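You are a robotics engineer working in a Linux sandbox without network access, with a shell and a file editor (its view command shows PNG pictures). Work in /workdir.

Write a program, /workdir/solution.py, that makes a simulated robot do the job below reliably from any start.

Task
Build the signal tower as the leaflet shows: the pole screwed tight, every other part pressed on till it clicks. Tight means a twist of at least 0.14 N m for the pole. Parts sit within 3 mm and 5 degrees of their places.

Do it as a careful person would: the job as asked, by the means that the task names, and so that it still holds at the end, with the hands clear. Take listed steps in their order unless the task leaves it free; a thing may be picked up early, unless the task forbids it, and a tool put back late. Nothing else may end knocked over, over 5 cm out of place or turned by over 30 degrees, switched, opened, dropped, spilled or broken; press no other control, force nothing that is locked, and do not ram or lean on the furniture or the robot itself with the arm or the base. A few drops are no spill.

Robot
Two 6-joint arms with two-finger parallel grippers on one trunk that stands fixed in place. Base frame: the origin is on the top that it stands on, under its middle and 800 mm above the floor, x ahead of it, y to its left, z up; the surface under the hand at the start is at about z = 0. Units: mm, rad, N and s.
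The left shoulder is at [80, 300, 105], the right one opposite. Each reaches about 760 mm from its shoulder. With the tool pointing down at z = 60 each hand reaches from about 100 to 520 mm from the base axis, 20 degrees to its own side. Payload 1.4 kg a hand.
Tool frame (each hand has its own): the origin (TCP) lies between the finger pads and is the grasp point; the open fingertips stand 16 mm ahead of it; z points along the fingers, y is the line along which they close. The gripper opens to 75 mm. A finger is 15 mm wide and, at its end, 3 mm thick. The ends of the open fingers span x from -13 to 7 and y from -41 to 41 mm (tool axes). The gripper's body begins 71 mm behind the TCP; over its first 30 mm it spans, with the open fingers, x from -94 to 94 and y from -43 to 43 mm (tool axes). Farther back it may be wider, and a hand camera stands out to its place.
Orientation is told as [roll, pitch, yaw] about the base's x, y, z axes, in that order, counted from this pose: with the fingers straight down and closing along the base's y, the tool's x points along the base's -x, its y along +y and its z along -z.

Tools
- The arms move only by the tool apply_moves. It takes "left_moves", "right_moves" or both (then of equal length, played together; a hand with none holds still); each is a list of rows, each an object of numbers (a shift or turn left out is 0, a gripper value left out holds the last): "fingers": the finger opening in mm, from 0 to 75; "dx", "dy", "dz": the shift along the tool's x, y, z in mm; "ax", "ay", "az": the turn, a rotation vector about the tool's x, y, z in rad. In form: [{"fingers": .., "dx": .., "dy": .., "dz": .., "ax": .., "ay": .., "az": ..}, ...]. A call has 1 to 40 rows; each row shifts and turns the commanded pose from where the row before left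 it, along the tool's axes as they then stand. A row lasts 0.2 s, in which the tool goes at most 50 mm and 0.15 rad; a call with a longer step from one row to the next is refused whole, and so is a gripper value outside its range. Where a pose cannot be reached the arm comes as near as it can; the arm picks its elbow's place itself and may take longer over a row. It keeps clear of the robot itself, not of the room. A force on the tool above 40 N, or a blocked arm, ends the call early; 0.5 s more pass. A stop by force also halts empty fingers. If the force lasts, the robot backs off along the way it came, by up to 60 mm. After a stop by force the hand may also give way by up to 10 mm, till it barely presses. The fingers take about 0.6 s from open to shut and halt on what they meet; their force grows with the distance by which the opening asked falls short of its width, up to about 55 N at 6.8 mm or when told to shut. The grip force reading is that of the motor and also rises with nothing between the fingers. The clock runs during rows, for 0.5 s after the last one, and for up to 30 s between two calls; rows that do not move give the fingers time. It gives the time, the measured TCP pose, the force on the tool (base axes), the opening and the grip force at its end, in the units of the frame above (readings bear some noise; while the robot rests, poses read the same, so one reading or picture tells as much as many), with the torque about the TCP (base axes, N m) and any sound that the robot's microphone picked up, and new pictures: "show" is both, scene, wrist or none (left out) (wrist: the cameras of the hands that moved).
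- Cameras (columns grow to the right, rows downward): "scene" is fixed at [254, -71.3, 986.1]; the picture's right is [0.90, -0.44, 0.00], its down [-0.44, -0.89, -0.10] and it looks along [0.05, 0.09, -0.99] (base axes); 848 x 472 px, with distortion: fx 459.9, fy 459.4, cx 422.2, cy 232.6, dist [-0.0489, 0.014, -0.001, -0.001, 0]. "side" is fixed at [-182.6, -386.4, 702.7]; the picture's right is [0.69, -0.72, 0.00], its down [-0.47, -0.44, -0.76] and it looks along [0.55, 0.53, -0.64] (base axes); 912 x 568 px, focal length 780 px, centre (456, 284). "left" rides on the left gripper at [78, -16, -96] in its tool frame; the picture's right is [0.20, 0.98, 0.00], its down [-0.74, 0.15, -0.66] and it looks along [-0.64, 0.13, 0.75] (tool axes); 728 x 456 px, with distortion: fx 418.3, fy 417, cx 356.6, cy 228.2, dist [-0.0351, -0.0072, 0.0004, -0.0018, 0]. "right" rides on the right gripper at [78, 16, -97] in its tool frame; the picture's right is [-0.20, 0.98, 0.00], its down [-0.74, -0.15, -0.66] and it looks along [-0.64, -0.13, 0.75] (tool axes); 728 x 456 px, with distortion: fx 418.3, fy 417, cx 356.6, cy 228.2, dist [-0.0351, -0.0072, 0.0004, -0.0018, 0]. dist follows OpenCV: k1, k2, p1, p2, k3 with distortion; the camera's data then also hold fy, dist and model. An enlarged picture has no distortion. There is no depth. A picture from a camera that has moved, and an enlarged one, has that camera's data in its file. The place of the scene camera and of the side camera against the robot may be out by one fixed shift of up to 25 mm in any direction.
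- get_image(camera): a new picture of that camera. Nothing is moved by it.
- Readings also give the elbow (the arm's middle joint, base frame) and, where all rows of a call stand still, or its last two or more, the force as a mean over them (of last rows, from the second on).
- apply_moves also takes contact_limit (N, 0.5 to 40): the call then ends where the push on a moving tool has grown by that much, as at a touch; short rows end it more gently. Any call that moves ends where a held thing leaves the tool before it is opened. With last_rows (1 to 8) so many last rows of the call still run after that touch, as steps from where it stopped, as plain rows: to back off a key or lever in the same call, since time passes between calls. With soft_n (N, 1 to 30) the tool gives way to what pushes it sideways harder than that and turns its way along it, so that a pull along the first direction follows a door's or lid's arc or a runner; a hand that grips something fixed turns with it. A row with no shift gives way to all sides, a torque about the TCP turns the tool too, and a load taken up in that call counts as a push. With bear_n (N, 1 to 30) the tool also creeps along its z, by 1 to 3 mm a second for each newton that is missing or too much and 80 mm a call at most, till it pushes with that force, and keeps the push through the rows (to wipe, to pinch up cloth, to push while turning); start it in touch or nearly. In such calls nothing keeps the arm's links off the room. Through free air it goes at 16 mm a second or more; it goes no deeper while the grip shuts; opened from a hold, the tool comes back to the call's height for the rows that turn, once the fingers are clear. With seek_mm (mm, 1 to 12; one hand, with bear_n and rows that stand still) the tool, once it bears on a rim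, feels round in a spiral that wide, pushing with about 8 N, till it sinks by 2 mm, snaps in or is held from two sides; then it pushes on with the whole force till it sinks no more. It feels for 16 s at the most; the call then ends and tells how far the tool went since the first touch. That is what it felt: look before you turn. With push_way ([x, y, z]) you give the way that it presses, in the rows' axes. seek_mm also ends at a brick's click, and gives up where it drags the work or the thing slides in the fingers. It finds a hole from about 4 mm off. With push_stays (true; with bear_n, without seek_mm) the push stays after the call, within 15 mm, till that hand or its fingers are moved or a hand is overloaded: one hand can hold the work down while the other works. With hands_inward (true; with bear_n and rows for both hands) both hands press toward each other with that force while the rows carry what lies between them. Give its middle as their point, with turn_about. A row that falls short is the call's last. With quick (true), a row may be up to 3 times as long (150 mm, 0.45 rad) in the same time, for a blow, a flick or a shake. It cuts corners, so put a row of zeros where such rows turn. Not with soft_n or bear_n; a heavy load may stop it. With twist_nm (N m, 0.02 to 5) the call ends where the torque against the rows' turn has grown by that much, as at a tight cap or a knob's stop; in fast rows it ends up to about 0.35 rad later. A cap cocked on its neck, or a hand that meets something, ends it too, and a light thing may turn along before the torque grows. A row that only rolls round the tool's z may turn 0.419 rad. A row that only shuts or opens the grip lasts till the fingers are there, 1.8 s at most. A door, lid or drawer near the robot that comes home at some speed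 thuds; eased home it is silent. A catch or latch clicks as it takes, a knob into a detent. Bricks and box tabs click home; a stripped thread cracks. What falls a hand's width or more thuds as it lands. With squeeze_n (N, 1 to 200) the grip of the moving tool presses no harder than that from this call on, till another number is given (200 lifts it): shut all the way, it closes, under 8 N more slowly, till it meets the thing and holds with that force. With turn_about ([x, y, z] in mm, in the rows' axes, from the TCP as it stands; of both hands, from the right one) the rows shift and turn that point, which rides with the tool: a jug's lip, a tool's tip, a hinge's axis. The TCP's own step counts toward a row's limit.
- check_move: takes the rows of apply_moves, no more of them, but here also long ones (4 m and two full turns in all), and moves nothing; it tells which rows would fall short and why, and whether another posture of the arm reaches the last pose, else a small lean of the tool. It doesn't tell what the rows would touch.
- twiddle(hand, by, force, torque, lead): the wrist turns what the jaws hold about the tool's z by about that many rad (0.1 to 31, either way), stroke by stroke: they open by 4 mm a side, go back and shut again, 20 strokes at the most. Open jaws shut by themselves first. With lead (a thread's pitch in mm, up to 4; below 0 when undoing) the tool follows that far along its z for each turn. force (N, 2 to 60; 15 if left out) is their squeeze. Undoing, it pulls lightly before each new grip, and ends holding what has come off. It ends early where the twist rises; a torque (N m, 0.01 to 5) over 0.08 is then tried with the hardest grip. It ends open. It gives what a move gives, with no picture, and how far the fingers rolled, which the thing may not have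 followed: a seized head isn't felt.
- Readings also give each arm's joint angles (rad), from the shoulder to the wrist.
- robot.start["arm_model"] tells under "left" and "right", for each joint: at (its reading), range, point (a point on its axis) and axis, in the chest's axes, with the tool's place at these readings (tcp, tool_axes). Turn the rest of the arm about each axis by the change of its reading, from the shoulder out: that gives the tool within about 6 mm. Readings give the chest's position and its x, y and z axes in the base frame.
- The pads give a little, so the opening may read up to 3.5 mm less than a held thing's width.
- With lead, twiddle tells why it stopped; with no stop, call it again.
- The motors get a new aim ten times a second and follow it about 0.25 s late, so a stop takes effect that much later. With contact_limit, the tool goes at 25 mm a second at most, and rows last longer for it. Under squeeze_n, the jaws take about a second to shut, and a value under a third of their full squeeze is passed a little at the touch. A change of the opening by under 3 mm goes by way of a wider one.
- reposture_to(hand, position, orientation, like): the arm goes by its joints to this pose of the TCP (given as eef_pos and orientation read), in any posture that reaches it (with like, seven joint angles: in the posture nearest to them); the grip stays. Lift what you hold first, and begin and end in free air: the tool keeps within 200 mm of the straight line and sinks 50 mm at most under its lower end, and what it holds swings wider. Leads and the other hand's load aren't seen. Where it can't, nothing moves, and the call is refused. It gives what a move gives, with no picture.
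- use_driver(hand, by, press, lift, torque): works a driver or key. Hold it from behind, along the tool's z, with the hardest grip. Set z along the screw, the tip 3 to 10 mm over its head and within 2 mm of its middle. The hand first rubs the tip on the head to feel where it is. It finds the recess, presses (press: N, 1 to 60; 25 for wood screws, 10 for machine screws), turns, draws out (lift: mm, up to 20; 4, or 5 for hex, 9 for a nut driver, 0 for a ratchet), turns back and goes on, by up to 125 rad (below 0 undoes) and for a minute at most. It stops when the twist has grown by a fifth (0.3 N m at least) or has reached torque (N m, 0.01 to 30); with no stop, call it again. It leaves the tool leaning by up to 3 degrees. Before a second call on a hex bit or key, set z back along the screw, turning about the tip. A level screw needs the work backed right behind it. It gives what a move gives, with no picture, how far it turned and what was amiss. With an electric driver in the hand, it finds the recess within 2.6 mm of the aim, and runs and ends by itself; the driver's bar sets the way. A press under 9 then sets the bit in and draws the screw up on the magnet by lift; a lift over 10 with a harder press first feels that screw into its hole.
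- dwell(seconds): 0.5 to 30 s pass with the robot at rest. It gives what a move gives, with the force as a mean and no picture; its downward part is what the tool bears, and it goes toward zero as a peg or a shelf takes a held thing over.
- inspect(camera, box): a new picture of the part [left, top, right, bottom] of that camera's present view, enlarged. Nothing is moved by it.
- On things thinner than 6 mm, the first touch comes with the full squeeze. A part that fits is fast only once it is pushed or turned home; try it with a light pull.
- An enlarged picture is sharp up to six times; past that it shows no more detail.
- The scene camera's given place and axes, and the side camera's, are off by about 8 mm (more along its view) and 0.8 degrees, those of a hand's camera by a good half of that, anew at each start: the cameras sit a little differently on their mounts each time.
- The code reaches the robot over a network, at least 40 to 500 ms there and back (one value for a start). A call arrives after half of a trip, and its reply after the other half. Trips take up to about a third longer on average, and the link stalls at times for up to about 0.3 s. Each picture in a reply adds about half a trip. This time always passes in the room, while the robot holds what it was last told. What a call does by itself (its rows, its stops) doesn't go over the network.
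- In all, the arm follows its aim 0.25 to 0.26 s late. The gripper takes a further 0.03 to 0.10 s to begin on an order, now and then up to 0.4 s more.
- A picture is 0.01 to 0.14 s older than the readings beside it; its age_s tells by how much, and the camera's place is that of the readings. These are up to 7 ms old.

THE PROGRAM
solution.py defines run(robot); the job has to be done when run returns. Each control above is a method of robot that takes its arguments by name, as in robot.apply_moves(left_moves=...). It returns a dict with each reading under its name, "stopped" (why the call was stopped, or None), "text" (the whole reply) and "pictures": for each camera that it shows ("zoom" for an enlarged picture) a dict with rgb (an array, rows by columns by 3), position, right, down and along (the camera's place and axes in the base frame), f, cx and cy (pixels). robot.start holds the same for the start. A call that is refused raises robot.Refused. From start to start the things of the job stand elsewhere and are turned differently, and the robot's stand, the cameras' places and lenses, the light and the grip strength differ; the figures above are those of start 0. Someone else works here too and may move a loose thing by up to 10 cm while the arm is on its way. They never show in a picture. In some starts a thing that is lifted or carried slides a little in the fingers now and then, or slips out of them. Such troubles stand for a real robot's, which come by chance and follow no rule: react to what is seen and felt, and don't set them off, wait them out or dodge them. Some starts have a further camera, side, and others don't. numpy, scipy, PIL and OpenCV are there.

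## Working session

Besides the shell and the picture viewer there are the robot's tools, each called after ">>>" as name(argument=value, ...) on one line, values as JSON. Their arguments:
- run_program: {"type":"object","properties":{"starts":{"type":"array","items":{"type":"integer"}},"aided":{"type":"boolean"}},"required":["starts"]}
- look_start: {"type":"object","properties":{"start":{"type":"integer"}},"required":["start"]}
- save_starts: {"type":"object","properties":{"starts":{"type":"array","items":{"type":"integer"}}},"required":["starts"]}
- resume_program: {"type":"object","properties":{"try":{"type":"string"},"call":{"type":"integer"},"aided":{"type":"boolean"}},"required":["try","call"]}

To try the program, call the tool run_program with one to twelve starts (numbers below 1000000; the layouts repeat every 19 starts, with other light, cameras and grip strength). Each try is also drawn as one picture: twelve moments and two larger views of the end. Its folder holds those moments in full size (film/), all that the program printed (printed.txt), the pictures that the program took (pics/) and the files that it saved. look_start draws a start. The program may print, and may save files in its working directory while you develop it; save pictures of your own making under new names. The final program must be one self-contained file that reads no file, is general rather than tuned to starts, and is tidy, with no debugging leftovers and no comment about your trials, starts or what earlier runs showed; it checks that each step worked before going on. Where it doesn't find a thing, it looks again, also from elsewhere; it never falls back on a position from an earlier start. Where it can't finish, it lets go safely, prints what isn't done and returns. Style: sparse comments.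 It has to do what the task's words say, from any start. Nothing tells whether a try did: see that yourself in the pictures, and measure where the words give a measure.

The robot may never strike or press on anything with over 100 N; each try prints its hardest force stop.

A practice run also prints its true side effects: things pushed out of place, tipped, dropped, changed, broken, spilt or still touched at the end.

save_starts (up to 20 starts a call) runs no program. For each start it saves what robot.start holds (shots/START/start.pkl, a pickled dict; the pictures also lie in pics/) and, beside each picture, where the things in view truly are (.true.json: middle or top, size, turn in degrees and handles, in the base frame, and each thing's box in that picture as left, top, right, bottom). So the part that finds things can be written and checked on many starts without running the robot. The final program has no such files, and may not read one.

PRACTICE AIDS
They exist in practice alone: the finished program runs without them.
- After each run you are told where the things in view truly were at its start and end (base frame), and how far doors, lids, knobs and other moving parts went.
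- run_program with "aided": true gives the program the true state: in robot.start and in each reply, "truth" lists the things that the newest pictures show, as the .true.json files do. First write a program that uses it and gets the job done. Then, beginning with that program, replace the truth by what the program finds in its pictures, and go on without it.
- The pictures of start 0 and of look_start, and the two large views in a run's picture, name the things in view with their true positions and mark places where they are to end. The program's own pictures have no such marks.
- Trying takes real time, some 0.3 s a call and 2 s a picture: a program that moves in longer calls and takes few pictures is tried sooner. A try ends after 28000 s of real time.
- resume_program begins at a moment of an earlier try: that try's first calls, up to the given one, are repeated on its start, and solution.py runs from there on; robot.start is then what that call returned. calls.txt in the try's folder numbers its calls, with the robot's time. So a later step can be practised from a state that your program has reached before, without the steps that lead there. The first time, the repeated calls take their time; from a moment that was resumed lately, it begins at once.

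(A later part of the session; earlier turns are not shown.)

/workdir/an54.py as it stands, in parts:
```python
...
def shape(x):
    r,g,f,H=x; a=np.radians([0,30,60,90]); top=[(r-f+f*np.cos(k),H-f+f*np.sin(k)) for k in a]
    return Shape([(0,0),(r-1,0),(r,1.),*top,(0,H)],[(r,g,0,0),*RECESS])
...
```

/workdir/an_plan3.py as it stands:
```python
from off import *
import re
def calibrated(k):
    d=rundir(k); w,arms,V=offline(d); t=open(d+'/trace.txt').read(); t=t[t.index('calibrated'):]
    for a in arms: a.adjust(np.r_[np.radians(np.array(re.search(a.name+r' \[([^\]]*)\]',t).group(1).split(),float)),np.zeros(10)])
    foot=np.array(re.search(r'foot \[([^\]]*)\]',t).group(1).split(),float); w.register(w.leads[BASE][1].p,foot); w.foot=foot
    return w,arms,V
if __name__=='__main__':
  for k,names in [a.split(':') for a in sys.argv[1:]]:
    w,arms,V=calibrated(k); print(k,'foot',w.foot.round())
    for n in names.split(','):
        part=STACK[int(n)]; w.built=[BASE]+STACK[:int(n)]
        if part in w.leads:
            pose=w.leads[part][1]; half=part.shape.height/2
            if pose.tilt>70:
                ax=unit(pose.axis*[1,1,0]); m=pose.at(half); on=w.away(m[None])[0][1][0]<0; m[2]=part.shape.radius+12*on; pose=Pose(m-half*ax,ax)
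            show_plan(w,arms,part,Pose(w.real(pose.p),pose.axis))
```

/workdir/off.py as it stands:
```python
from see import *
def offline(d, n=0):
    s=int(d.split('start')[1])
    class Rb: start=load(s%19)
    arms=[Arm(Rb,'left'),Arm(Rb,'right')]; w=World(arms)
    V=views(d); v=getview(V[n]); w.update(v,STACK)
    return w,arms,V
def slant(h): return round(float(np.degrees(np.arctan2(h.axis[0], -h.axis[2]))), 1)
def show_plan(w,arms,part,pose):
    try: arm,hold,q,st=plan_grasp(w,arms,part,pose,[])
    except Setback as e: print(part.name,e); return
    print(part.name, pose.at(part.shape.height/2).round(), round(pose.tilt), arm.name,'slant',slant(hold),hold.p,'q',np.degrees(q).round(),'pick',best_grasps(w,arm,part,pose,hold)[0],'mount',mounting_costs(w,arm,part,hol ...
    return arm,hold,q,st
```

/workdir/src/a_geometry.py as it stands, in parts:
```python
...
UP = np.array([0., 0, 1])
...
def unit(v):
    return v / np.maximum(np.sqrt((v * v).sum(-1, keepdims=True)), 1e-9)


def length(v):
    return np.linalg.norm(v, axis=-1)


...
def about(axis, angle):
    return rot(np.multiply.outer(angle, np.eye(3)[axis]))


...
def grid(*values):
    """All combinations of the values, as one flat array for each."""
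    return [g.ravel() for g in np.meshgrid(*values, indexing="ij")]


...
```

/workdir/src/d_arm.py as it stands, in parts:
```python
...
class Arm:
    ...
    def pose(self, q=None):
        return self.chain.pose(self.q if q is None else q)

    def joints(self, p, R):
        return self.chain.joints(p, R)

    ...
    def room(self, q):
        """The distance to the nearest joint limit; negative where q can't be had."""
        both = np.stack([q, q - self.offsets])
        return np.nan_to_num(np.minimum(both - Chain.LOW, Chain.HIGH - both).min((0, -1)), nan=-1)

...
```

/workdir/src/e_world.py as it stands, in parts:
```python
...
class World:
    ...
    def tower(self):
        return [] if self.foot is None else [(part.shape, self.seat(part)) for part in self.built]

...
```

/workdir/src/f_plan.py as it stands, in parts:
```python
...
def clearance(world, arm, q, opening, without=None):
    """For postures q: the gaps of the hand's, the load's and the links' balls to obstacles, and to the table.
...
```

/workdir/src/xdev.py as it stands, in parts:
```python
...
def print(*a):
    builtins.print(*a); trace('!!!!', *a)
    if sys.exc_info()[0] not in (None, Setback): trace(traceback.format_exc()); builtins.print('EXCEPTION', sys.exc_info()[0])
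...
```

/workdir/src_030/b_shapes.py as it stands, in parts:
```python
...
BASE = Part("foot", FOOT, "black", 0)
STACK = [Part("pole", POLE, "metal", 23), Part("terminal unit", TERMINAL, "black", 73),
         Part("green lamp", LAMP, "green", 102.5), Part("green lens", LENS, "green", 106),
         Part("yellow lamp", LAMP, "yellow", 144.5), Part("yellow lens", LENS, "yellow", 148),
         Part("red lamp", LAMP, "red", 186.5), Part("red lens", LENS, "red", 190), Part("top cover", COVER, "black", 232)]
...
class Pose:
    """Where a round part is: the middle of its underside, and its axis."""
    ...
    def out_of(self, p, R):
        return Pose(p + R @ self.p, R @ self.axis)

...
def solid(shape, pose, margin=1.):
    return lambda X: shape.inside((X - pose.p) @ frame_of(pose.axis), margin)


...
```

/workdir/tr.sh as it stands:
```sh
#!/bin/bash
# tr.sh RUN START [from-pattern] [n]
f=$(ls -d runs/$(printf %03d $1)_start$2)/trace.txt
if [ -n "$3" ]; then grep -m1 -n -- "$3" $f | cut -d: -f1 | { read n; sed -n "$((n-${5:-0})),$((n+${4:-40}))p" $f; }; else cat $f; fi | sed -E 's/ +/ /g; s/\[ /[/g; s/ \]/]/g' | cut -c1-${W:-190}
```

```bash
cd /workdir; grep -h 'FORCED' runs/031_*/trace.txt; echo; W=170 ./tr.sh 31 47 'FORCED' 16; echo; W=170 ./tr.sh 31 48 'FORCED' 32 | grep -v make_way
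```

```text
  plan FORCED endwise green lamp left 0.3109878065459242 [-35.   9. 118.  46. -13. -58.]
  plan FORCED endwise yellow lamp left 0.4484209562090286 [-11.  21. 100.  58.  -0. -83.]
  plan FORCED endwise red lamp left 10.467744957264044 [ -4.  21. 101.  61. -30. -97.]
  plan FORCED endwise pole left 0.012187437150704904 [-14.  31.  86.  48.   4.  16.]
  plan FORCED endwise yellow lamp left 0.609498556496064 [  3.  25. 100.  25.   2.   1.]
  plan FORCED endwise pole right 0.06092237446447007 [62. 43. 66. 59. 10. 35.]
  plan FORCED endwise green lamp left 1.616704079245299 [-48.  39.  77.  64.   0. -44.]
  plan FORCED endwise pole right 0.004562235637703628 [76. 47. 60. 58.  3.  9.]
  plan FORCED endwise green lamp left 114.75137521479839 [-9. 54. 51. 69. 29. 78.]
  plan FORCED endwise yellow lamp left 0.14226697157152998 [ 3. 30. 90. 46.  2.  6.]
  plan FORCED endwise pole left 0.6804395356659727 [-54.  -3. 133.  63.   6. -27.]
  plan FORCED endwise green lamp left 1.9251788218978887 [10. 29. 90. 48.  7. 28.]
  plan FORCED endwise pole left 88.47930733464898 [ -1. -29. 160.   4.   1.  -0.]
  plan FORCED endwise yellow lamp left 0.48342854579303 [-25.  49.  58.  59.   7.  29.]
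  plan FORCED endwise pole left 46.84029972587083 [-41.   4. 124.  30.  21.  43.]
  plan FORCED endwise yellow lamp left 52.71970353895297 [-12.  19. 109.  22.  -1.  -1.]
  plan FORCED endwise red lamp left 0.4597077674033442 [-18.  33.  84.  57. -14. -69.]

 plan FORCED endwise pole right 0.004562235637703628 [76. 47. 60. 58. 3. 9.]
 #90 193s l make_way<can_grasp [44.5 632.6 238.6] lag [4 2 -18 4 -4 -4] F [0.6, 0.3, -0.4] Mz 0.02 op 75.2 0.0 
 #93 202s r approach<fetch [176. 154.6 83.3] lag [4 12 -7 2 0 4] F [-0.2, -1.9, -0.3] Mz 0.01 op 75.0 0.2 
 view 35 refind pole 0.9s [5. 4.9 1.4] turned 0.9 edges 0.60 like 0.60
 view 35 refind pole 1.3s [4.1 4.9 6.5] turned 1.2 edges 0.74 like 0.74
 #97 207s r pick<fetch [179.7 168. 58.3] lag [-2 17 -21 -1 7 6] F [-0.9, -2.7, -0.9] Mz -0.01 op 75.0 0.1 
 #98 209s r pick<fetch [177.9 172.2 27.7] lag [4 2 7 -10 1 -6] F [-0.7, -2.2, 0.0] Mz -0.01 op 75.0 0.0 
 #99 210s r pick<fetch [179.7 174.8 30.7] lag [0 -19 -5 -7 1 0] F [0.6, -0.2, -1.1] Mz -0.01 op 75.0 0.0 
 #100 211s r pick<fetch [178.4 174.8 30.1] lag [2 -17 12 -3 2 3] F [-0.6, 1.0, 0.0] Mz -0.02 op 75.0 0.0 
 #101 213s r pick<fetch [178.6 174.8 30.] lag [3 -17 12 -3 2 3] F [0.5, 1.6, -0.4] Mz 0.03 op 61.2 53.3 
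 #102 214s r pick<fetch [178.5 174.7 30.] lag [3 -16 11 -2 2 3] F [-0.2, 1.8, 0.6] Mz 0.02 op 61.2 52.6 
 #104 216s r back_off<pick [179.3 174. 70.8] lag [0 0 0 0 0 0] F [0.9, 0.6, -0.3] Mz -0.01 op 0.0 39.9 stopped in row 5 (right hand): the held thing left the tool; the co
!!!! putting on the pole: stopped in row 5 (right hand): the held thing left the tool; the commanded pose is now the measured one
 #105 218s r recover<persist [179.4 173.9 70.8] lag [0 1 -1 0 0 2] F [-0.8, 0.2, 0.5] Mz -0.01 op 0.0 40.1 
 #106 220s r recover<persist [179.5 173.9 70.8] lag [0 0 -1 0 0 2] F [-0.5, 0.1, -0.1] Mz 0.03 op 15.0 0.1 
 #108 222s r back_off<recover [180.2 159. 121.3] lag [-3 25 -51 32 3 7] F [-0.4, -1.8, -1.8] Mz -0.04 op 15.0 0.1 
 #109 230s r make_way<survey [66.2 -628. 228.5] lag [-13 -19 15 -9 5 -3] F [0.5, -1.7, 0.9] Mz 0.06 op 15.0 0.1 

 plan FORCED endwise pole left 0.6804395356659727 [-54. -3. 133. 63. 6. -27.]
 #99 217s l approach<fetch [177.5 188. 87.8] lag [-3 10 9 -8 8 -6] F [0.4, 0.8, 0.5] Mz 0.04 op 74.8 0.0 
 view 37 refind pole 0.6s [0.9 -0.7 -2.6] turned 0.8 edges 0.70 like 0.70
 #103 220s l pick<fetch [177.2 196.9 52.3] lag [6 10 6 -5 3 -11] F [-0.2, -0.6, -0.2] Mz 0.03 op 74.8 0.2 
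 #104 222s l pick<fetch [176. 203.3 31.5] lag [1 13 17 -21 1 -7] F [-0.7, -2.3, 5.9] Mz -0.07 op 74.9 0.0 
 #105 223s l pick<fetch [175.5 202.7 31.5] lag [1 11 17 -21 -2 -4] F [0.7, -1.3, 4.1] Mz -0.03 op 74.6 0.1 
 #106 224s l pick<fetch [175.8 203.3 31.5] lag [4 10 17 -22 -6 -5] F [0.1, -2.0, 5.5] Mz -0.07 op 74.5 0.0 
 #107 225s l pick<fetch [178.1 203.5 31.] lag [4 10 16 -14 -18 -4] F [0.8, -1.6, 5.4] Mz -0.01 op 61.3 49.6 
 #108 227s l pick<fetch [178.1 203.5 31.] lag [4 10 16 -14 -18 -4] F [-0.2, -1.0, 5.4] Mz -0.03 op 61.3 49.7 
 #110 229s l back_off<pick [178.6 203.6 71.1] lag [0 -7 -13 11 -2 3] F [0.4, -0.1, -1.2] Mz -0.02 op 61.3 50.3 
 view 37 hold [0. 0. 0.] slant 2.1 -> 2.1 y 28.8 edges 0.70
 #111 232s l put_down<fetch [319.6 122.6 59.5] lag [3 12 3 -2 -4 9] F [-0.2, -0.4, -0.5] Mz 0.02 op 61.3 50.3 
 #113 235s l put_down<fetch [319.3 122.9 29.3] lag [4 15 26 -27 -7 4] F [1.8, -0.5, 5.8] Mz -0.02 op 61.3 50.2 
 #114 237s l let_go<put_down [320. 123.2 25.3] lag [1 7 20 -15 -4 5] F [0.7, -0.6, 1.0] Mz 0.0 op 75.1 0.1 
 #116 239s l back_off<let_go [321.5 122.3 79.5] lag [-3 -15 -11 4 -2 5] F [0.4, -0.2, -0.9] Mz 0.01 op 75.1 0.1 
 #117 240s l inspect<fetch [309.7 125.9 82.2] lag [-8 -14 13 -8 -4 -1] F [1.1, -0.9, 0.9] Mz 0.02 op 75.1 0.1 
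 view 38 search pole 3.1s [(0.75, 90), (0.75, 90), (0.51, 91), (0.5, 91), (0.46, 73)]
 view 38 refind pole 0.7s [-5.7 4. 1.7] turned 0.6 edges 0.75 like 0.75
 inspect pole (array([314.5, 123.9, 14.3]), 90, array([-5.5, 3.9, 1.9])) truth (array([313., 125., 13.]), 90)
 plan pole 2.3s left slant -60.0 [32.9 0. 29.] q [-57. 26. 106. 62. 26. -59.] pick [0.2] mount [3.4] None
 #121 254s l approach<fetch [295.2 88.6 74.4] lag [-4 8 12 -8 13 -2] F [-0.2, 0.1, -0.1] Mz 0.01 op 40.1 0.1 
 view 39 refind pole 0.8s [-0.7 0.6 0.5] turned 0.0 edges 0.60 like 0.60
 view 39 refind pole 1.7s [-0.7 0.6 0.6] turned 0.0 edges 0.60 like 0.60
 #125 259s l pick<fetch [301.5 103.8 44.4] lag [3 15 5 -1 11 -6] F [0.1, -0.3, -0.4] Mz 0.01 op 40.1 0.1 
 #126 261s l pick<fetch [306.9 115.8 21.5] lag [2 14 0 1 12 -5] F [0.1, -0.5, 0.6] Mz 0.05 op 40.1 0.1 
 #127 262s l pick<fetch [306.6 114.2 22.6] lag [-3 9 -14 8 11 1] F [-0.7, 1.0, -0.4] Mz 0.03 op 40.1 0.1 
 #128 264s l pick<fetch [307.1 112.7 23.7] lag [-1 7 -6 3 10 -1] F [-0.9, 0.6, 0.5] Mz 0.02 op 23.7 49.9 
 #129 265s l pick<fetch [307.2 112.7 23.7] lag [-2 7 -5 3 10 -1] F [-0.4, 1.4, -0.1] Mz 0.0 op 23.7 49.2 
 #131 267s l back_off<pick [307.3 113.3 63.8] lag [-1 -12 -11 5 0 2] F [-0.6, -0.3, -1.0] Mz -0.01 op 0.0 38.1 
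!!!! putting on the pole: it slipped out
 #132 268s l recover<persist [307.4 113.5 63.4] lag [0 0 0 0 0 0] F [1.2, -0.7, 0.4] Mz 0.02 op 0.0 38.6 stopped in row 1 (left hand): the held thing left the tool; the c
!!!! putting on the pole: stopped in row 1 (left hand): the held thing left the tool; the commanded pose is now the measured one
```

```bash
cd /workdir; for s in 47 48 55; do echo == $s; grep -B3 'not where it was' runs/031_start$s/trace.txt | grep -v '#\|^--' | sed -E 's/ +/ /g' | cut -c1-170; done
```

```text
== 47
 view 87 refind green lens 1.3s [-0. -0.2 0.5] turned 1.2 edges 0.70 like 0.58
 view 87 hold [0.1 0.1 0. ] slant -81.5 -> -80.3 y -0.1 edges 0.70
 view 88 refind terminal unit 0.6s [0. 0. 0.] turned 0.0 edges 0.00 like 0.00
!!!! putting on the green lens: the tower is not where it was
 view 89 refind green lens 2.3s [-0.6 0. -0.4] turned 2.2 edges 0.67 like 0.55
 view 89 hold [-0.7 0.2 0.5] slant -80.3 -> -82.5 y 0.0 edges 0.67
 view 90 refind terminal unit 0.6s [0. 0. 0.] turned 0.0 edges 0.00 like 0.00
!!!! putting on the green lens: the tower is not where it was
== 48
 view 78 refind green lamp 0.4s [ 0.2 0.2 -0.4] turned 0.2 edges 0.80 like 0.64
 view 78 hold [ 0.2 -0.1 -0.3] slant -70.3 -> -70.5 y 0.2 edges 0.80
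 view 79 refind terminal unit 1.5s [12.7 -3.2 1.5] turned 0.1 edges 0.37 like -0.22
!!!! putting on the green lamp: the tower is not where it was
 view 80 refind green lamp 0.5s [ 0. 0.2 -0. ] turned 0.1 edges 0.80 like 0.65
 view 80 hold [ 0. -0. 0.] slant -70.5 -> -70.5 y 0.2 edges 0.80
 view 81 refind terminal unit 2.5s [16.3 -4. 1.2] turned 0.1 edges 0.37 like 0.03
!!!! putting on the green lamp: the tower is not where it was
== 55
 view 90 refind green lens 1.0s [ 0.5 -0.1 0.1] turned 1.0 edges 0.66 like 0.56
 view 90 hold [ 0.5 -0.2 -0.3] slant -80.8 -> -79.8 y -0.2 edges 0.66
 view 91 refind terminal unit 0.5s [0. 0. 0.] turned 0.0 edges 0.00 like 0.00
!!!! putting on the green lens: the tower is not where it was
 view 92 refind green lens 0.9s [-0.1 -0.1 0. ] turned 0.2 edges 0.70 like 0.62
 view 92 hold [-0.1 0.1 0. ] slant -79.8 -> -79.7 y -0.1 edges 0.70
 view 93 refind terminal unit 0.5s [0. 0. 0.] turned 0.0 edges 0.00 like 0.00
!!!! putting on the green lens: the tower is not where it was
 view 99 refind green lens 1.6s [-0.4 -0.1 -0.8] turned 2.3 edges 0.68 like 0.59
 view 99 hold [-0.5 0.1 0.2] slant -80.2 -> -82.5 y -0.1 edges 0.68
 view 100 refind terminal unit 0.4s [0. 0. 0.] turned 0.0 edges 0.00 like 0.00
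!!!! putting on the green lens: the tower is not where it was
```

```bash
cd /workdir; export OMP_NUM_THREADS=1 OPENBLAS_NUM_THREADS=1; python see.py r31_47 87 88 r31_48 78 79 r31_55 90 91 -c 2 -z .8; for s in 47 48 55; do grep -B8 -m1 'not where it was' runs/031_start$s/trace.txt | grep 'sight_tower' | sed -E 's/ +/ /g' | cut -c1-170;  grep -B30 -m1 'not where it was' runs/031_start$s/trace.txt | grep ' plan ' | sed -E 's/ +/ /g' | cut -c1-170; done
```

```text
 #533 1196s l sight_tower<mount [273.1 19.9 180.7] lag [ 4 13 8 -22 3 9] F [0.0, -0.9, 0.4] Mz 0.0 op 49.3 53.4 
 plan green lens 1.4s left slant -80.0 [22.7 0. 9. ] q [-71. -14. 143. 39. 13. -79.] pick [0.3] mount [2.] None
 #669 1212s l sight_tower<mount [382.2 33.6 161.2] lag [ 3 6 14 -11 -6 -10] F [-0.1, 0.1, 0.9] Mz -0.02 op 15.7 49.6 
 plan green lamp 2.1s left slant -70.0 [17.7 -0. 18.7] q [-32. -3. 138. 44. -20. 93.] pick [0.7] mount [1.4] None
 #563 1350s l sight_tower<mount [296.1 30.2 180. ] lag [ 4 3 15 -24 -7 9] F [-0.6, 0.3, 1.1] Mz 0.03 op 49.4 60.1 
 plan green lens 1.6s left slant -80.0 [22.7 0. 9. ] q [-70. 13. 114. 60. 7. -46.] pick [0.1] mount [1.9] None
```

View /workdir/v/see.png

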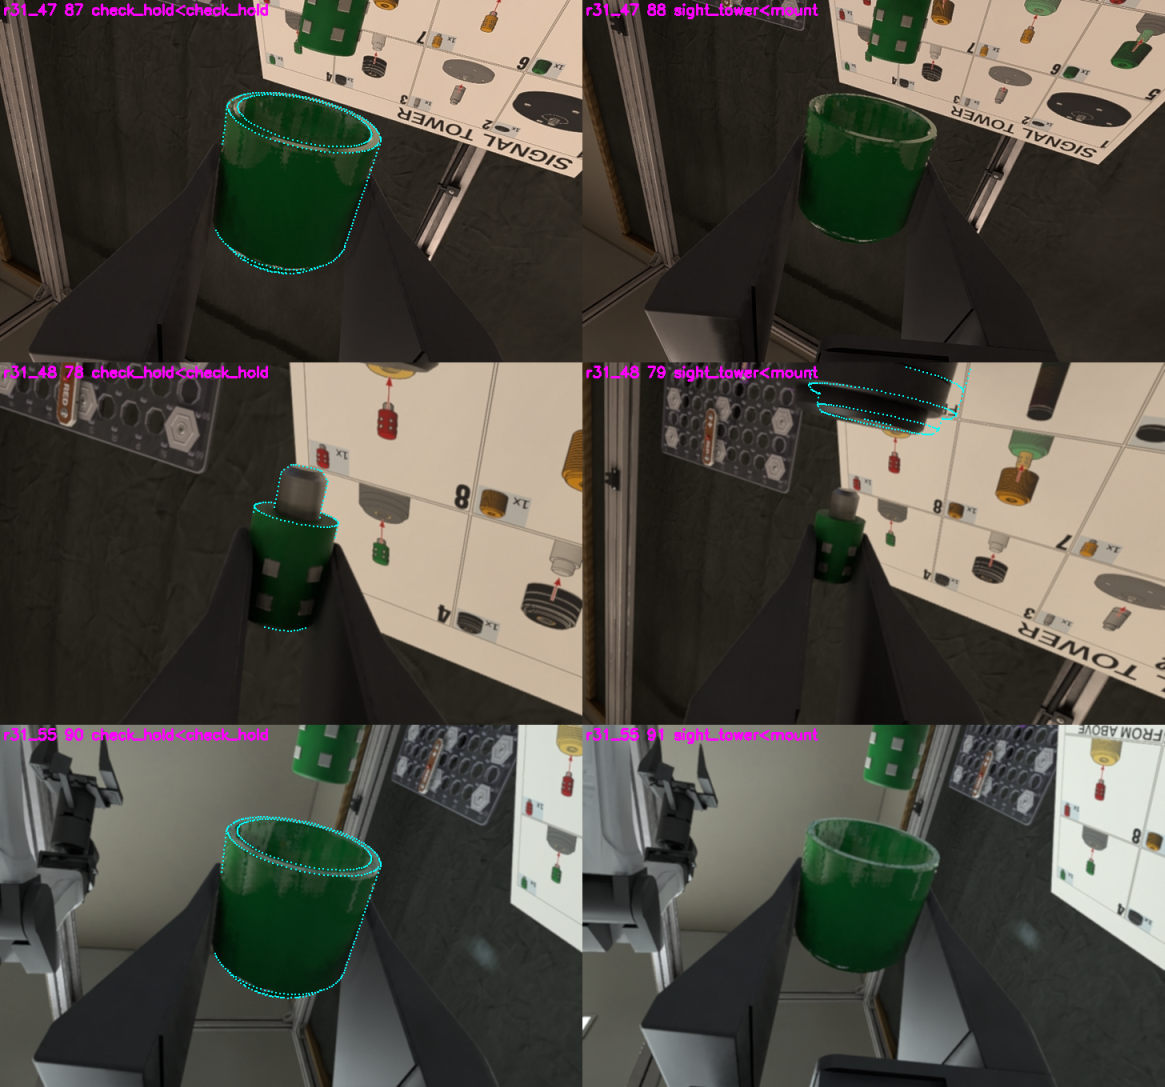

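```bash
cd /workdir; export OMP_NUM_THREADS=1 OPENBLAS_NUM_THREADS=1; cat > an_sight.py <<'E'
from an_plan3 import *
import time
def case(k,n):
    w,arms,V=calibrated(k); e=V[n][4]; arm=[a for a in arms if a.name==e['arm']][0]
    name,hp,ha=e['held']; part=[p for p in STACK if p.name==name][0]; arm.held=part,Pose(hp,ha); arm.opening=e['opening']
    w.built=[BASE]+STACK[:STACK.index(part)]
    return w,arm,part,e
if __name__=='__main__':
  for k,n in (('31_47',88),('31_48',79),('31_55',91)):
    world,arm,part,e=case(k,n); p,R=e['pose']; print(k,np.degrees(e['q']).round())
    anchor = [part for part in world.built if part.shape.radius > 20][-1]
    seat, above = world.seat(anchor), world.tower()[world.built.index(anchor) + 1:]
    def share_seen(q):
        eye = arm.eye(q); eye.blockers += [solid(*thing, 2.) for thing in above + [(arm.held[0].shape, arm.held[1].out_of(*arm.pose(q)))]]
        return eye.share_seen(anchor.shape, seat)
    along, across, up, tip = grid((0, -30, 30, -60, 60, -90, 90,-120,120), (0, -40, 40), (0, 20,-20,-40), (0, -.25, .25, -.5, .5))
    shifts = np.c_[along, across, up] @ [unit(np.cross(R[:, 1], UP)), R[:, 1], UP]
    postures, costs = arm.joints(p + shifts, R @ about(1, tip)), length(shifts) / 250 + abs(tip)
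    fine = arm.room(postures) > .02; print(fine.sum())
    fine[fine] = np.min(clearance(world, arm, postures[fine], arm.opening), (0, 2)) > 3; print(fine.sum())
    r=[(round(float(share_seen(postures[i])),2),round(float(costs[i]),2),int(along[i]),int(across[i]),int(up[i]),float(tip[i])) for i in np.flatnonzero(fine)]
    print(sorted(r,key=lambda x:x[1]-3*min(x[0],.7))[:10]); print(sorted(r,key=lambda x:x[1]-min(x[0],.7))[:5])
E
python an_sight.py
```

```text
31_47 [-68. -23. 147. -22.  42.   7.]
403
260
[(0.74, 0.29, -60, 0, -40, 0.0), (0.78, 0.29, 60, 0, -40, 0.0), (0.7, 0.39, 30, 0, -20, -0.25), (0.7, 0.39, -90, 0, -40, 0.0), (0.6, 0.18, 0, -40, -20, 0.0), (0.82, 0.58, -60, 40, -40, 0.25), (0.61, 0.33, -60, 40, -40, 0.0), (0.67, 0.54, -60, 0, -40, 0.25), (0.78, 0.64, -90, 0, -40, 0.25), (0.65, 0.51, -120, 0, -40, 0.0)]
[(0.6, 0.18, 0, -40, -20, 0.0), (0.74, 0.29, -60, 0, -40, 0.0), (0.78, 0.29, 60, 0, -40, 0.0), (0.7, 0.39, 30, 0, -20, -0.25), (0.7, 0.39, -90, 0, -40, 0.0)]
31_48 [-39. -14. 136. -13.  -1.   0.]
485
403
[(0.84, 0.08, 0, 0, -20, 0.0), (0.87, 0.14, -30, 0, -20, 0.0), (0.78, 0.14, 30, 0, -20, 0.0), (0.91, 0.18, 0, -40, -20, 0.0), (0.73, 0.18, 0, 40, -20, 0.0), (0.97, 0.21, -30, -40, -20, 0.0), (0.86, 0.21, 30, -40, -20, 0.0), (0.77, 0.22, -30, 40, -20, 0.0), (1.0, 0.23, 0, 40, -40, 0.0), (0.9, 0.25, -60, 0, -20, 0.0)]
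[(0.84, 0.08, 0, 0, -20, 0.0), (0.87, 0.14, -30, 0, -20, 0.0), (0.78, 0.14, 30, 0, -20, 0.0), (0.91, 0.18, 0, -40, -20, 0.0), (0.73, 0.18, 0, 40, -20, 0.0)]
31_55 [-30. -23. 144. -17. -49. -12.]
405
314
[(0.77, 0.29, -60, 0, -40, 0.0), (0.78, 0.29, 60, 0, -40, 0.0), (0.86, 0.33, -60, -40, -40, 0.0), (0.67, 0.26, -30, 40, -40, 0.0), (0.75, 0.39, -90, 0, -40, 0.0), (0.84, 0.43, -90, -40, -40, 0.0), (0.61, 0.18, 0, -40, -20, 0.0), (0.66, 0.33, -60, 40, -40, 0.0), (0.72, 0.51, -30, 40, -40, 0.25), (0.72, 0.51, -120, 0, -40, 0.0)]
[(0.61, 0.18, 0, -40, -20, 0.0), (0.67, 0.26, -30, 40, -40, 0.0), (0.77, 0.29, -60, 0, -40, 0.0), (0.78, 0.29, 60, 0, -40, 0.0), (0.6, 0.22, -30, -40, -20, 0.0)]
```

```bash
cd /workdir; grep -n '!!!!\|plan\|inspect \|HOME\|refind\| hold \|target' runs/031_start48/trace.txt | grep -v '#' | sed -E 's/ +/ /g' | cut -c1-180 | sed -n '/TEST DROP at \[369/,/green lamp/p' | head -60; W=150 ./tr.sh 31 48 "doesn't go in" 0 62 | head -30
```

```text
285:!!!! putting on the terminal unit: TEST DROP at [369. 246. 107.]
294: view 54 refind terminal unit 2.3s [ -7.3 -11. -3.9] turned 48.1 edges 0.30 like -0.07
295: inspect terminal unit None truth (array([369., 244., 31.]), 0)
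298: view 55 refind terminal unit 1.2s [-1.9 1.1 6.8] turned 1.2 edges 0.84 like 0.80
299: inspect terminal unit (array([368.2, 246. , 32.1]), 1, array([-1.5, 1.1, 6.8])) truth (array([369., 244., 31.]), 0)
300: plan terminal unit 1.5s left slant -20.0 [ 5.8 0. 21. ] q [ -9. 3. 122. 36. 1. 2.] pick [0.] mount [0.2] None
302: view 56 refind terminal unit 0.7s [ 2.4 0.1 -0.2] turned 0.6 edges 0.80 like 0.78
309: view 57 refind terminal unit 0.6s [-0.9 0.1 0. ] turned 0.2 edges 0.78 like 0.77
310: view 57 hold [-1. -0.2 0.1] slant -20.1 -> -20.3 y 0.1 edges 0.78
312: view 58 refind terminal unit 0.9s [ 0.1 0.1 -0.1] turned 0.1 edges 0.73 like 0.72
313: view 58 hold [ 0.1 0. -0.1] slant -20.3 -> -20.3 y 0.1 edges 0.73
314: view 59 refind foot 1.5s [-1.8 -2.9 0.1] turned 0.1 edges 0.68 like 0.68
316: target [378.5 31.1 95.7] entry 12.0
371: HOME terminal unit left calls 54 latched False off [-1.7 -1.3 11.1] slant -20.3 q [-40. 20. 85. 54. 0. -0.]
372:!!!! putting on the terminal unit: it doesn't go in
376: view 60 refind terminal unit 0.6s [-0.1 0.2 -0. ] turned 0.2 edges 0.74 like 0.73
377: view 60 hold [-0. 0. -0.] slant -20.3 -> -20.1 y 0.1 edges 0.74
378: view 61 refind foot 1.4s [ 0.9 -0.3 0.3] turned 0.1 edges 0.64 like 0.64
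380: target [379.4 30.7 95.7] entry 12.0
435: HOME terminal unit left calls 54 latched False off [-2.3 -0. 10.8] slant -20.1 q [-40. 20. 85. 54. -0. -0.]
436:!!!! putting on the terminal unit: it doesn't go in
448: view 63 refind terminal unit 1.4s [ 4.7 -1.3 -4.5] turned 0.9 edges 0.87 like 0.83
449: inspect terminal unit (array([314.7, 118.8, 20.6]), 1, array([ 4.9, -1.1, -4.5])) truth (array([315., 120., 19.]), 0)
450: plan terminal unit 1.5s right slant -20.0 [ 5.8 0. 21. ] q [59. 43. 69. 49. 1. 3.] pick [0.] mount [0.2] None
453: view 64 refind terminal unit 1.0s [3. 4.2 1.1] turned 1.1 edges 0.84 like 0.83
459: view 65 refind terminal unit 0.6s [ 0.1 -0.2 0.2] turned 0.1 edges 0.78 like 0.77
460: view 65 hold [0.1 0.6 0.2] slant -19.8 -> -19.8 y -0.2 edges 0.78
462: view 66 refind terminal unit 0.7s [ 0.1 -0.3 0.1] turned 0.2 edges 0.76 like 0.75
463: view 66 hold [-0. -0.1 0.2] slant -19.8 -> -20.1 y -0.3 edges 0.76
464: view 67 refind foot 1.1s [ 0.6 -8.1 -0. ] turned 0.1 edges 0.60 like 0.59
466: target [379.6 17.3 95.9] entry 12.0
521: HOME terminal unit right calls 54 latched False off [-1.1 -0.2 8.3] slant -20.1 q [45. 30. 71. 58. 0. 0.]
522:!!!! putting on the terminal unit: it doesn't go in
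526: view 68 refind terminal unit 0.6s [ 0.2 -0.3 -1.7] turned 4.1 edges 0.78 like 0.76
527: view 68 hold [ 1.5 0. -2.1] slant -20.1 -> -16.0 y -0.3 edges 0.78
528: view 69 refind foot 0.6s [ 7.1 7.5 -0.4] turned 0.3 edges 0.91 like 0.91
530: target [388.3 26.4 94.3] entry 12.0
546: HOME terminal unit right calls 15 latched True off [-1.9 -1.9 -0.7] slant -16.0 q [45. 39. 59. 67. 0. 0.]
550: view 70 refind terminal unit 0.9s [-1.9 -3.4 2.3] turned 0.3 edges 0.85 like 0.82
556: view 72 refind green lamp 0.7s [ 3.1 6.7 -4.9] turned 3.2 edges 0.73 like 0.63
 view 57 hold [-1. -0.2 0.1] slant -20.1 -> -20.3 y 0.1 edges 0.78
 #382 748s l sight_tower<mount [308.5 42.9 126.1] lag [-4 15 -19 9 10 4] F [0.5, 0.8, -1.6] Mz -0.02 op 49.1 49.9 
 view 58 refind terminal unit 0.9s [0.1 0.1 -0.1] turned 0.1 edges 0.73 like 0.72
 view 58 hold [0.1 0. -0.1] slant -20.3 -> -20.3 y 0.1 edges 0.73
 view 59 refind foot 1.5s [-1.8 -2.9 0.1] turned 0.1 edges 0.68 like 0.68
 #386 754s l mount<add [378.4 32.8 119.5] lag [2 11 -13 5 -5 -4] F [-1.8, 1.5, -1.0] Mz 0.05 op 49.1 49.7 
 target [378.5 31.1 95.7] entry 12.0
 #387 755s l feel_home<feel_home [376.7 32.1 110.6] lag [-4 2 5 -11 4 4] F [0.1, 0.6, 0.4] Mz -0.01 op 49.1 50.3 
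 #388 757s l feel_home<feel_home [377.4 33. 107.4] lag [-1 28 32 -38 4 0] F [-0.7, 0.5, 8.3] Mz 0.02 op 49.1 49.2 
 #389 758s l feel_home<feel_home [377.1 33.6 106.3] lag [-1 45 31 9 0 -2] F [-2.4, 1.5, 9.1] Mz 0.03 op 49.1 49.9 
 #390 760s l feel_home<feel_home [378.4 30.3 109.6] lag [-3 15 -27 15 2 -2] F [-1.4, 0.4, -2.0] Mz 0.0 op 49.1 50.4 
 #391 761s l feel_home<feel_home [380.3 31.3 107.] lag [0 23 38 -42 -2 -3] F [-0.5, 0.2, 9.7] Mz 0.03 op 49.1 49.5 
 #392 762s l feel_home<feel_home [379.8 31.4 106.5] lag [0 42 35 3 0 -4] F [-3.1, 1.0, 9.1] Mz -0.01 op 49.1 49.6 
 #393 764s l feel_home<feel_home [375.5 33.3 111.9] lag [-4 2 -13 6 2 -1] F [-1.6, 1.3, -0.6] Mz -0.02 op 49.1 49.7 
 #394 766s l feel_home<feel_home [376.1 33.8 107.1] lag [0 29 29 -30 0 0] F [-1.2, 0.9, 8.4] Mz 0.01 op 49.1 49.8 
 #395 767s l feel_home<feel_home [375.7 34. 106.7] lag [0 41 38 3 0 -2] F [-0.4, 0.8, 9.2] Mz -0.01 op 49.1 49.4 
 #396 768s l feel_home<feel_home [378.9 33. 109.1] lag [7 10 -21 9 -6 -10] F [-1.9, 1.5, -1.4] Mz 0.01 op 49.1 50.1 
 #397 770s l feel_home<feel_home [379.2 32.5 107.1] lag [4 28 25 -30 -2 -8] F [-0.9, 0.0, 8.1] Mz 0.03 op 49.1 49.9 
 #398 771s l feel_home<feel_home [378.4 31.9 106.7] lag [2 39 40 0 2 0] F [-0.6, 0.3, 11.0] Mz -0.01 op 49.1 49.8 
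 #399 772s l feel_home<feel_home [373.5 31.9 110.3] lag [-3 10 -15 -1 3 3] F [-1.3, 0.9, -1.2] Mz -0.01 op 49.1 50.8 
 #400 774s l feel_home<feel_home [374.5 31.9 107.2] lag [3 24 31 -39 -7 -6] F [0.1, 1.0, 8.9] Mz 0.02 op 49.1 49.8 
 #401 775s l feel_home<feel_home [374.5 32.6 106.5] lag [-1 41 37 4 -3 -2] F [-1.1, 1.1, 10.4] Mz 0.02 op 49.1 50.3 
 #402 776s l feel_home<feel_home [377.2 36.1 109.1] lag [3 12 -24 9 -5 -4] F [-1.7, 1.2, -0.3] Mz 0.0 op 49.1 50.1 
 #403 778s l feel_home<feel_home [376.9 34.2 107.3] lag [-1 30 28 -34 1 3] F [-0.2, 1.0, 10.0] Mz 0.0 op 49.1 50.2 
 #404 779s l feel_home<feel_home [376.4 34.3 106.7] lag [1 39 41 0 0 1] F [-0.1, 1.6, 10.1] Mz 0.0 op 49.1 49.9 
 #405 780s l feel_home<feel_home [376.8 30.1 109.9] lag [-4 11 -20 8 2 9] F [-1.4, 1.5, -1.0] Mz 0.02 op 49.1 49.6 
 #406 782s l feel_home<feel_home [377.5 30.1 107.3] lag [0 23 37 -42 -8 7] F [-0.9, 0.6, 8.2] Mz -0.01 op 49.1 49.7 
 #407 783s l feel_home<feel_home [377.9 31. 106.9] lag [-1 39 40 -1 -3 2] F [0.5, -0.2, 9.5] Mz 0.01 op 49.1 49.9 
 #408 784s l feel_home<feel_home [380.1 29.8 108.7] lag [3 11 -24 9 -5 -7] F [-0.2, 0.9, -1.4] Mz 0.04 op 49.1 49.8 
 #409 786s l feel_home<feel_home [379.7 29.5 107.4] lag [0 21 41 -52 1 -8] F [-0.9, 0.6, 8.5] Mz 0.02 op 49.1 49.6 
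```

```bash
cd /workdir && ls && wc -l src/*.py && cat mk.sh
```

```text
__pycache__
an21.py
an22.py
an23.py
an24.py
an25.py
an26.py
an27.py
an28.py
an29.py
an30.py
an31.py
an32.py
an33.py
an34.py
an35.py
an36.py
an37.py
an38.py
an39.py
an40.py
an41.py
an42.py
an43.py
an44.py
an45.py
an46.py
an47.py
an48.py
an49.py
an50.py
an51.py
an52.py
an53.py
an54.py
an55.py
an56.py
an57.py
an58.py
an59.py
an60.py
an61.py
an62.py
an63.py
an64.py
an65.py
an66.py
an67.py
an68.py
an_b.py
an_corner.py
an_cover.py
an_end.py
an_end2.py
an_flip.py
an_hold.py
an_hollow.py
an_hollow2.py
an_home.py
an_insp.py
an_lost.py
an_near.py
an_plan2.py
an_plan3.py
an_plans.py
an_self.py
an_self2.py
an_self3.py
an_self4.py
an_self5.py
an_self6.py
an_self7.py
an_sight.py
blocks.pkl
cal.pkl
cal0.pkl
cal2.pkl
cal3.pkl
cal4.pkl
cand16.pkl
cover_groups.pkl
covers.pkl
data.py
e1.py
e2.py
e3.py
e4.py
e5.py
e6.py
ed.py
exp_self.py
exp_self2.py
exp_self3.py
exp_self4.py
fake.py
fits.pkl
hand.pkl
lib.py
mk.sh
off.py
old
pics
pol1.pkl
pol5.pkl
runs
see.py
shifts.pkl
shots
show.py
solution.py
src
src_025
src_027
src_030
start0
tips.pkl
tools.py
tops.pkl
tr.sh
v
  116 src/a_geometry.py
  126 src/b_shapes.py
  388 src/c_vision.py
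  182 src/d_arm.py
  183 src/e_world.py
  226 src/f_plan.py
  455 src/g_build.py
  106 src/xdev.py
   16 src/ydrop.py
   16 src/yend.py
 1814 total
#!/bin/bash
# mk.sh extra files...
cd /workdir; cat src/[a-w]_*.py "$@" > solution.py; python3 -m py_compile solution.py
```

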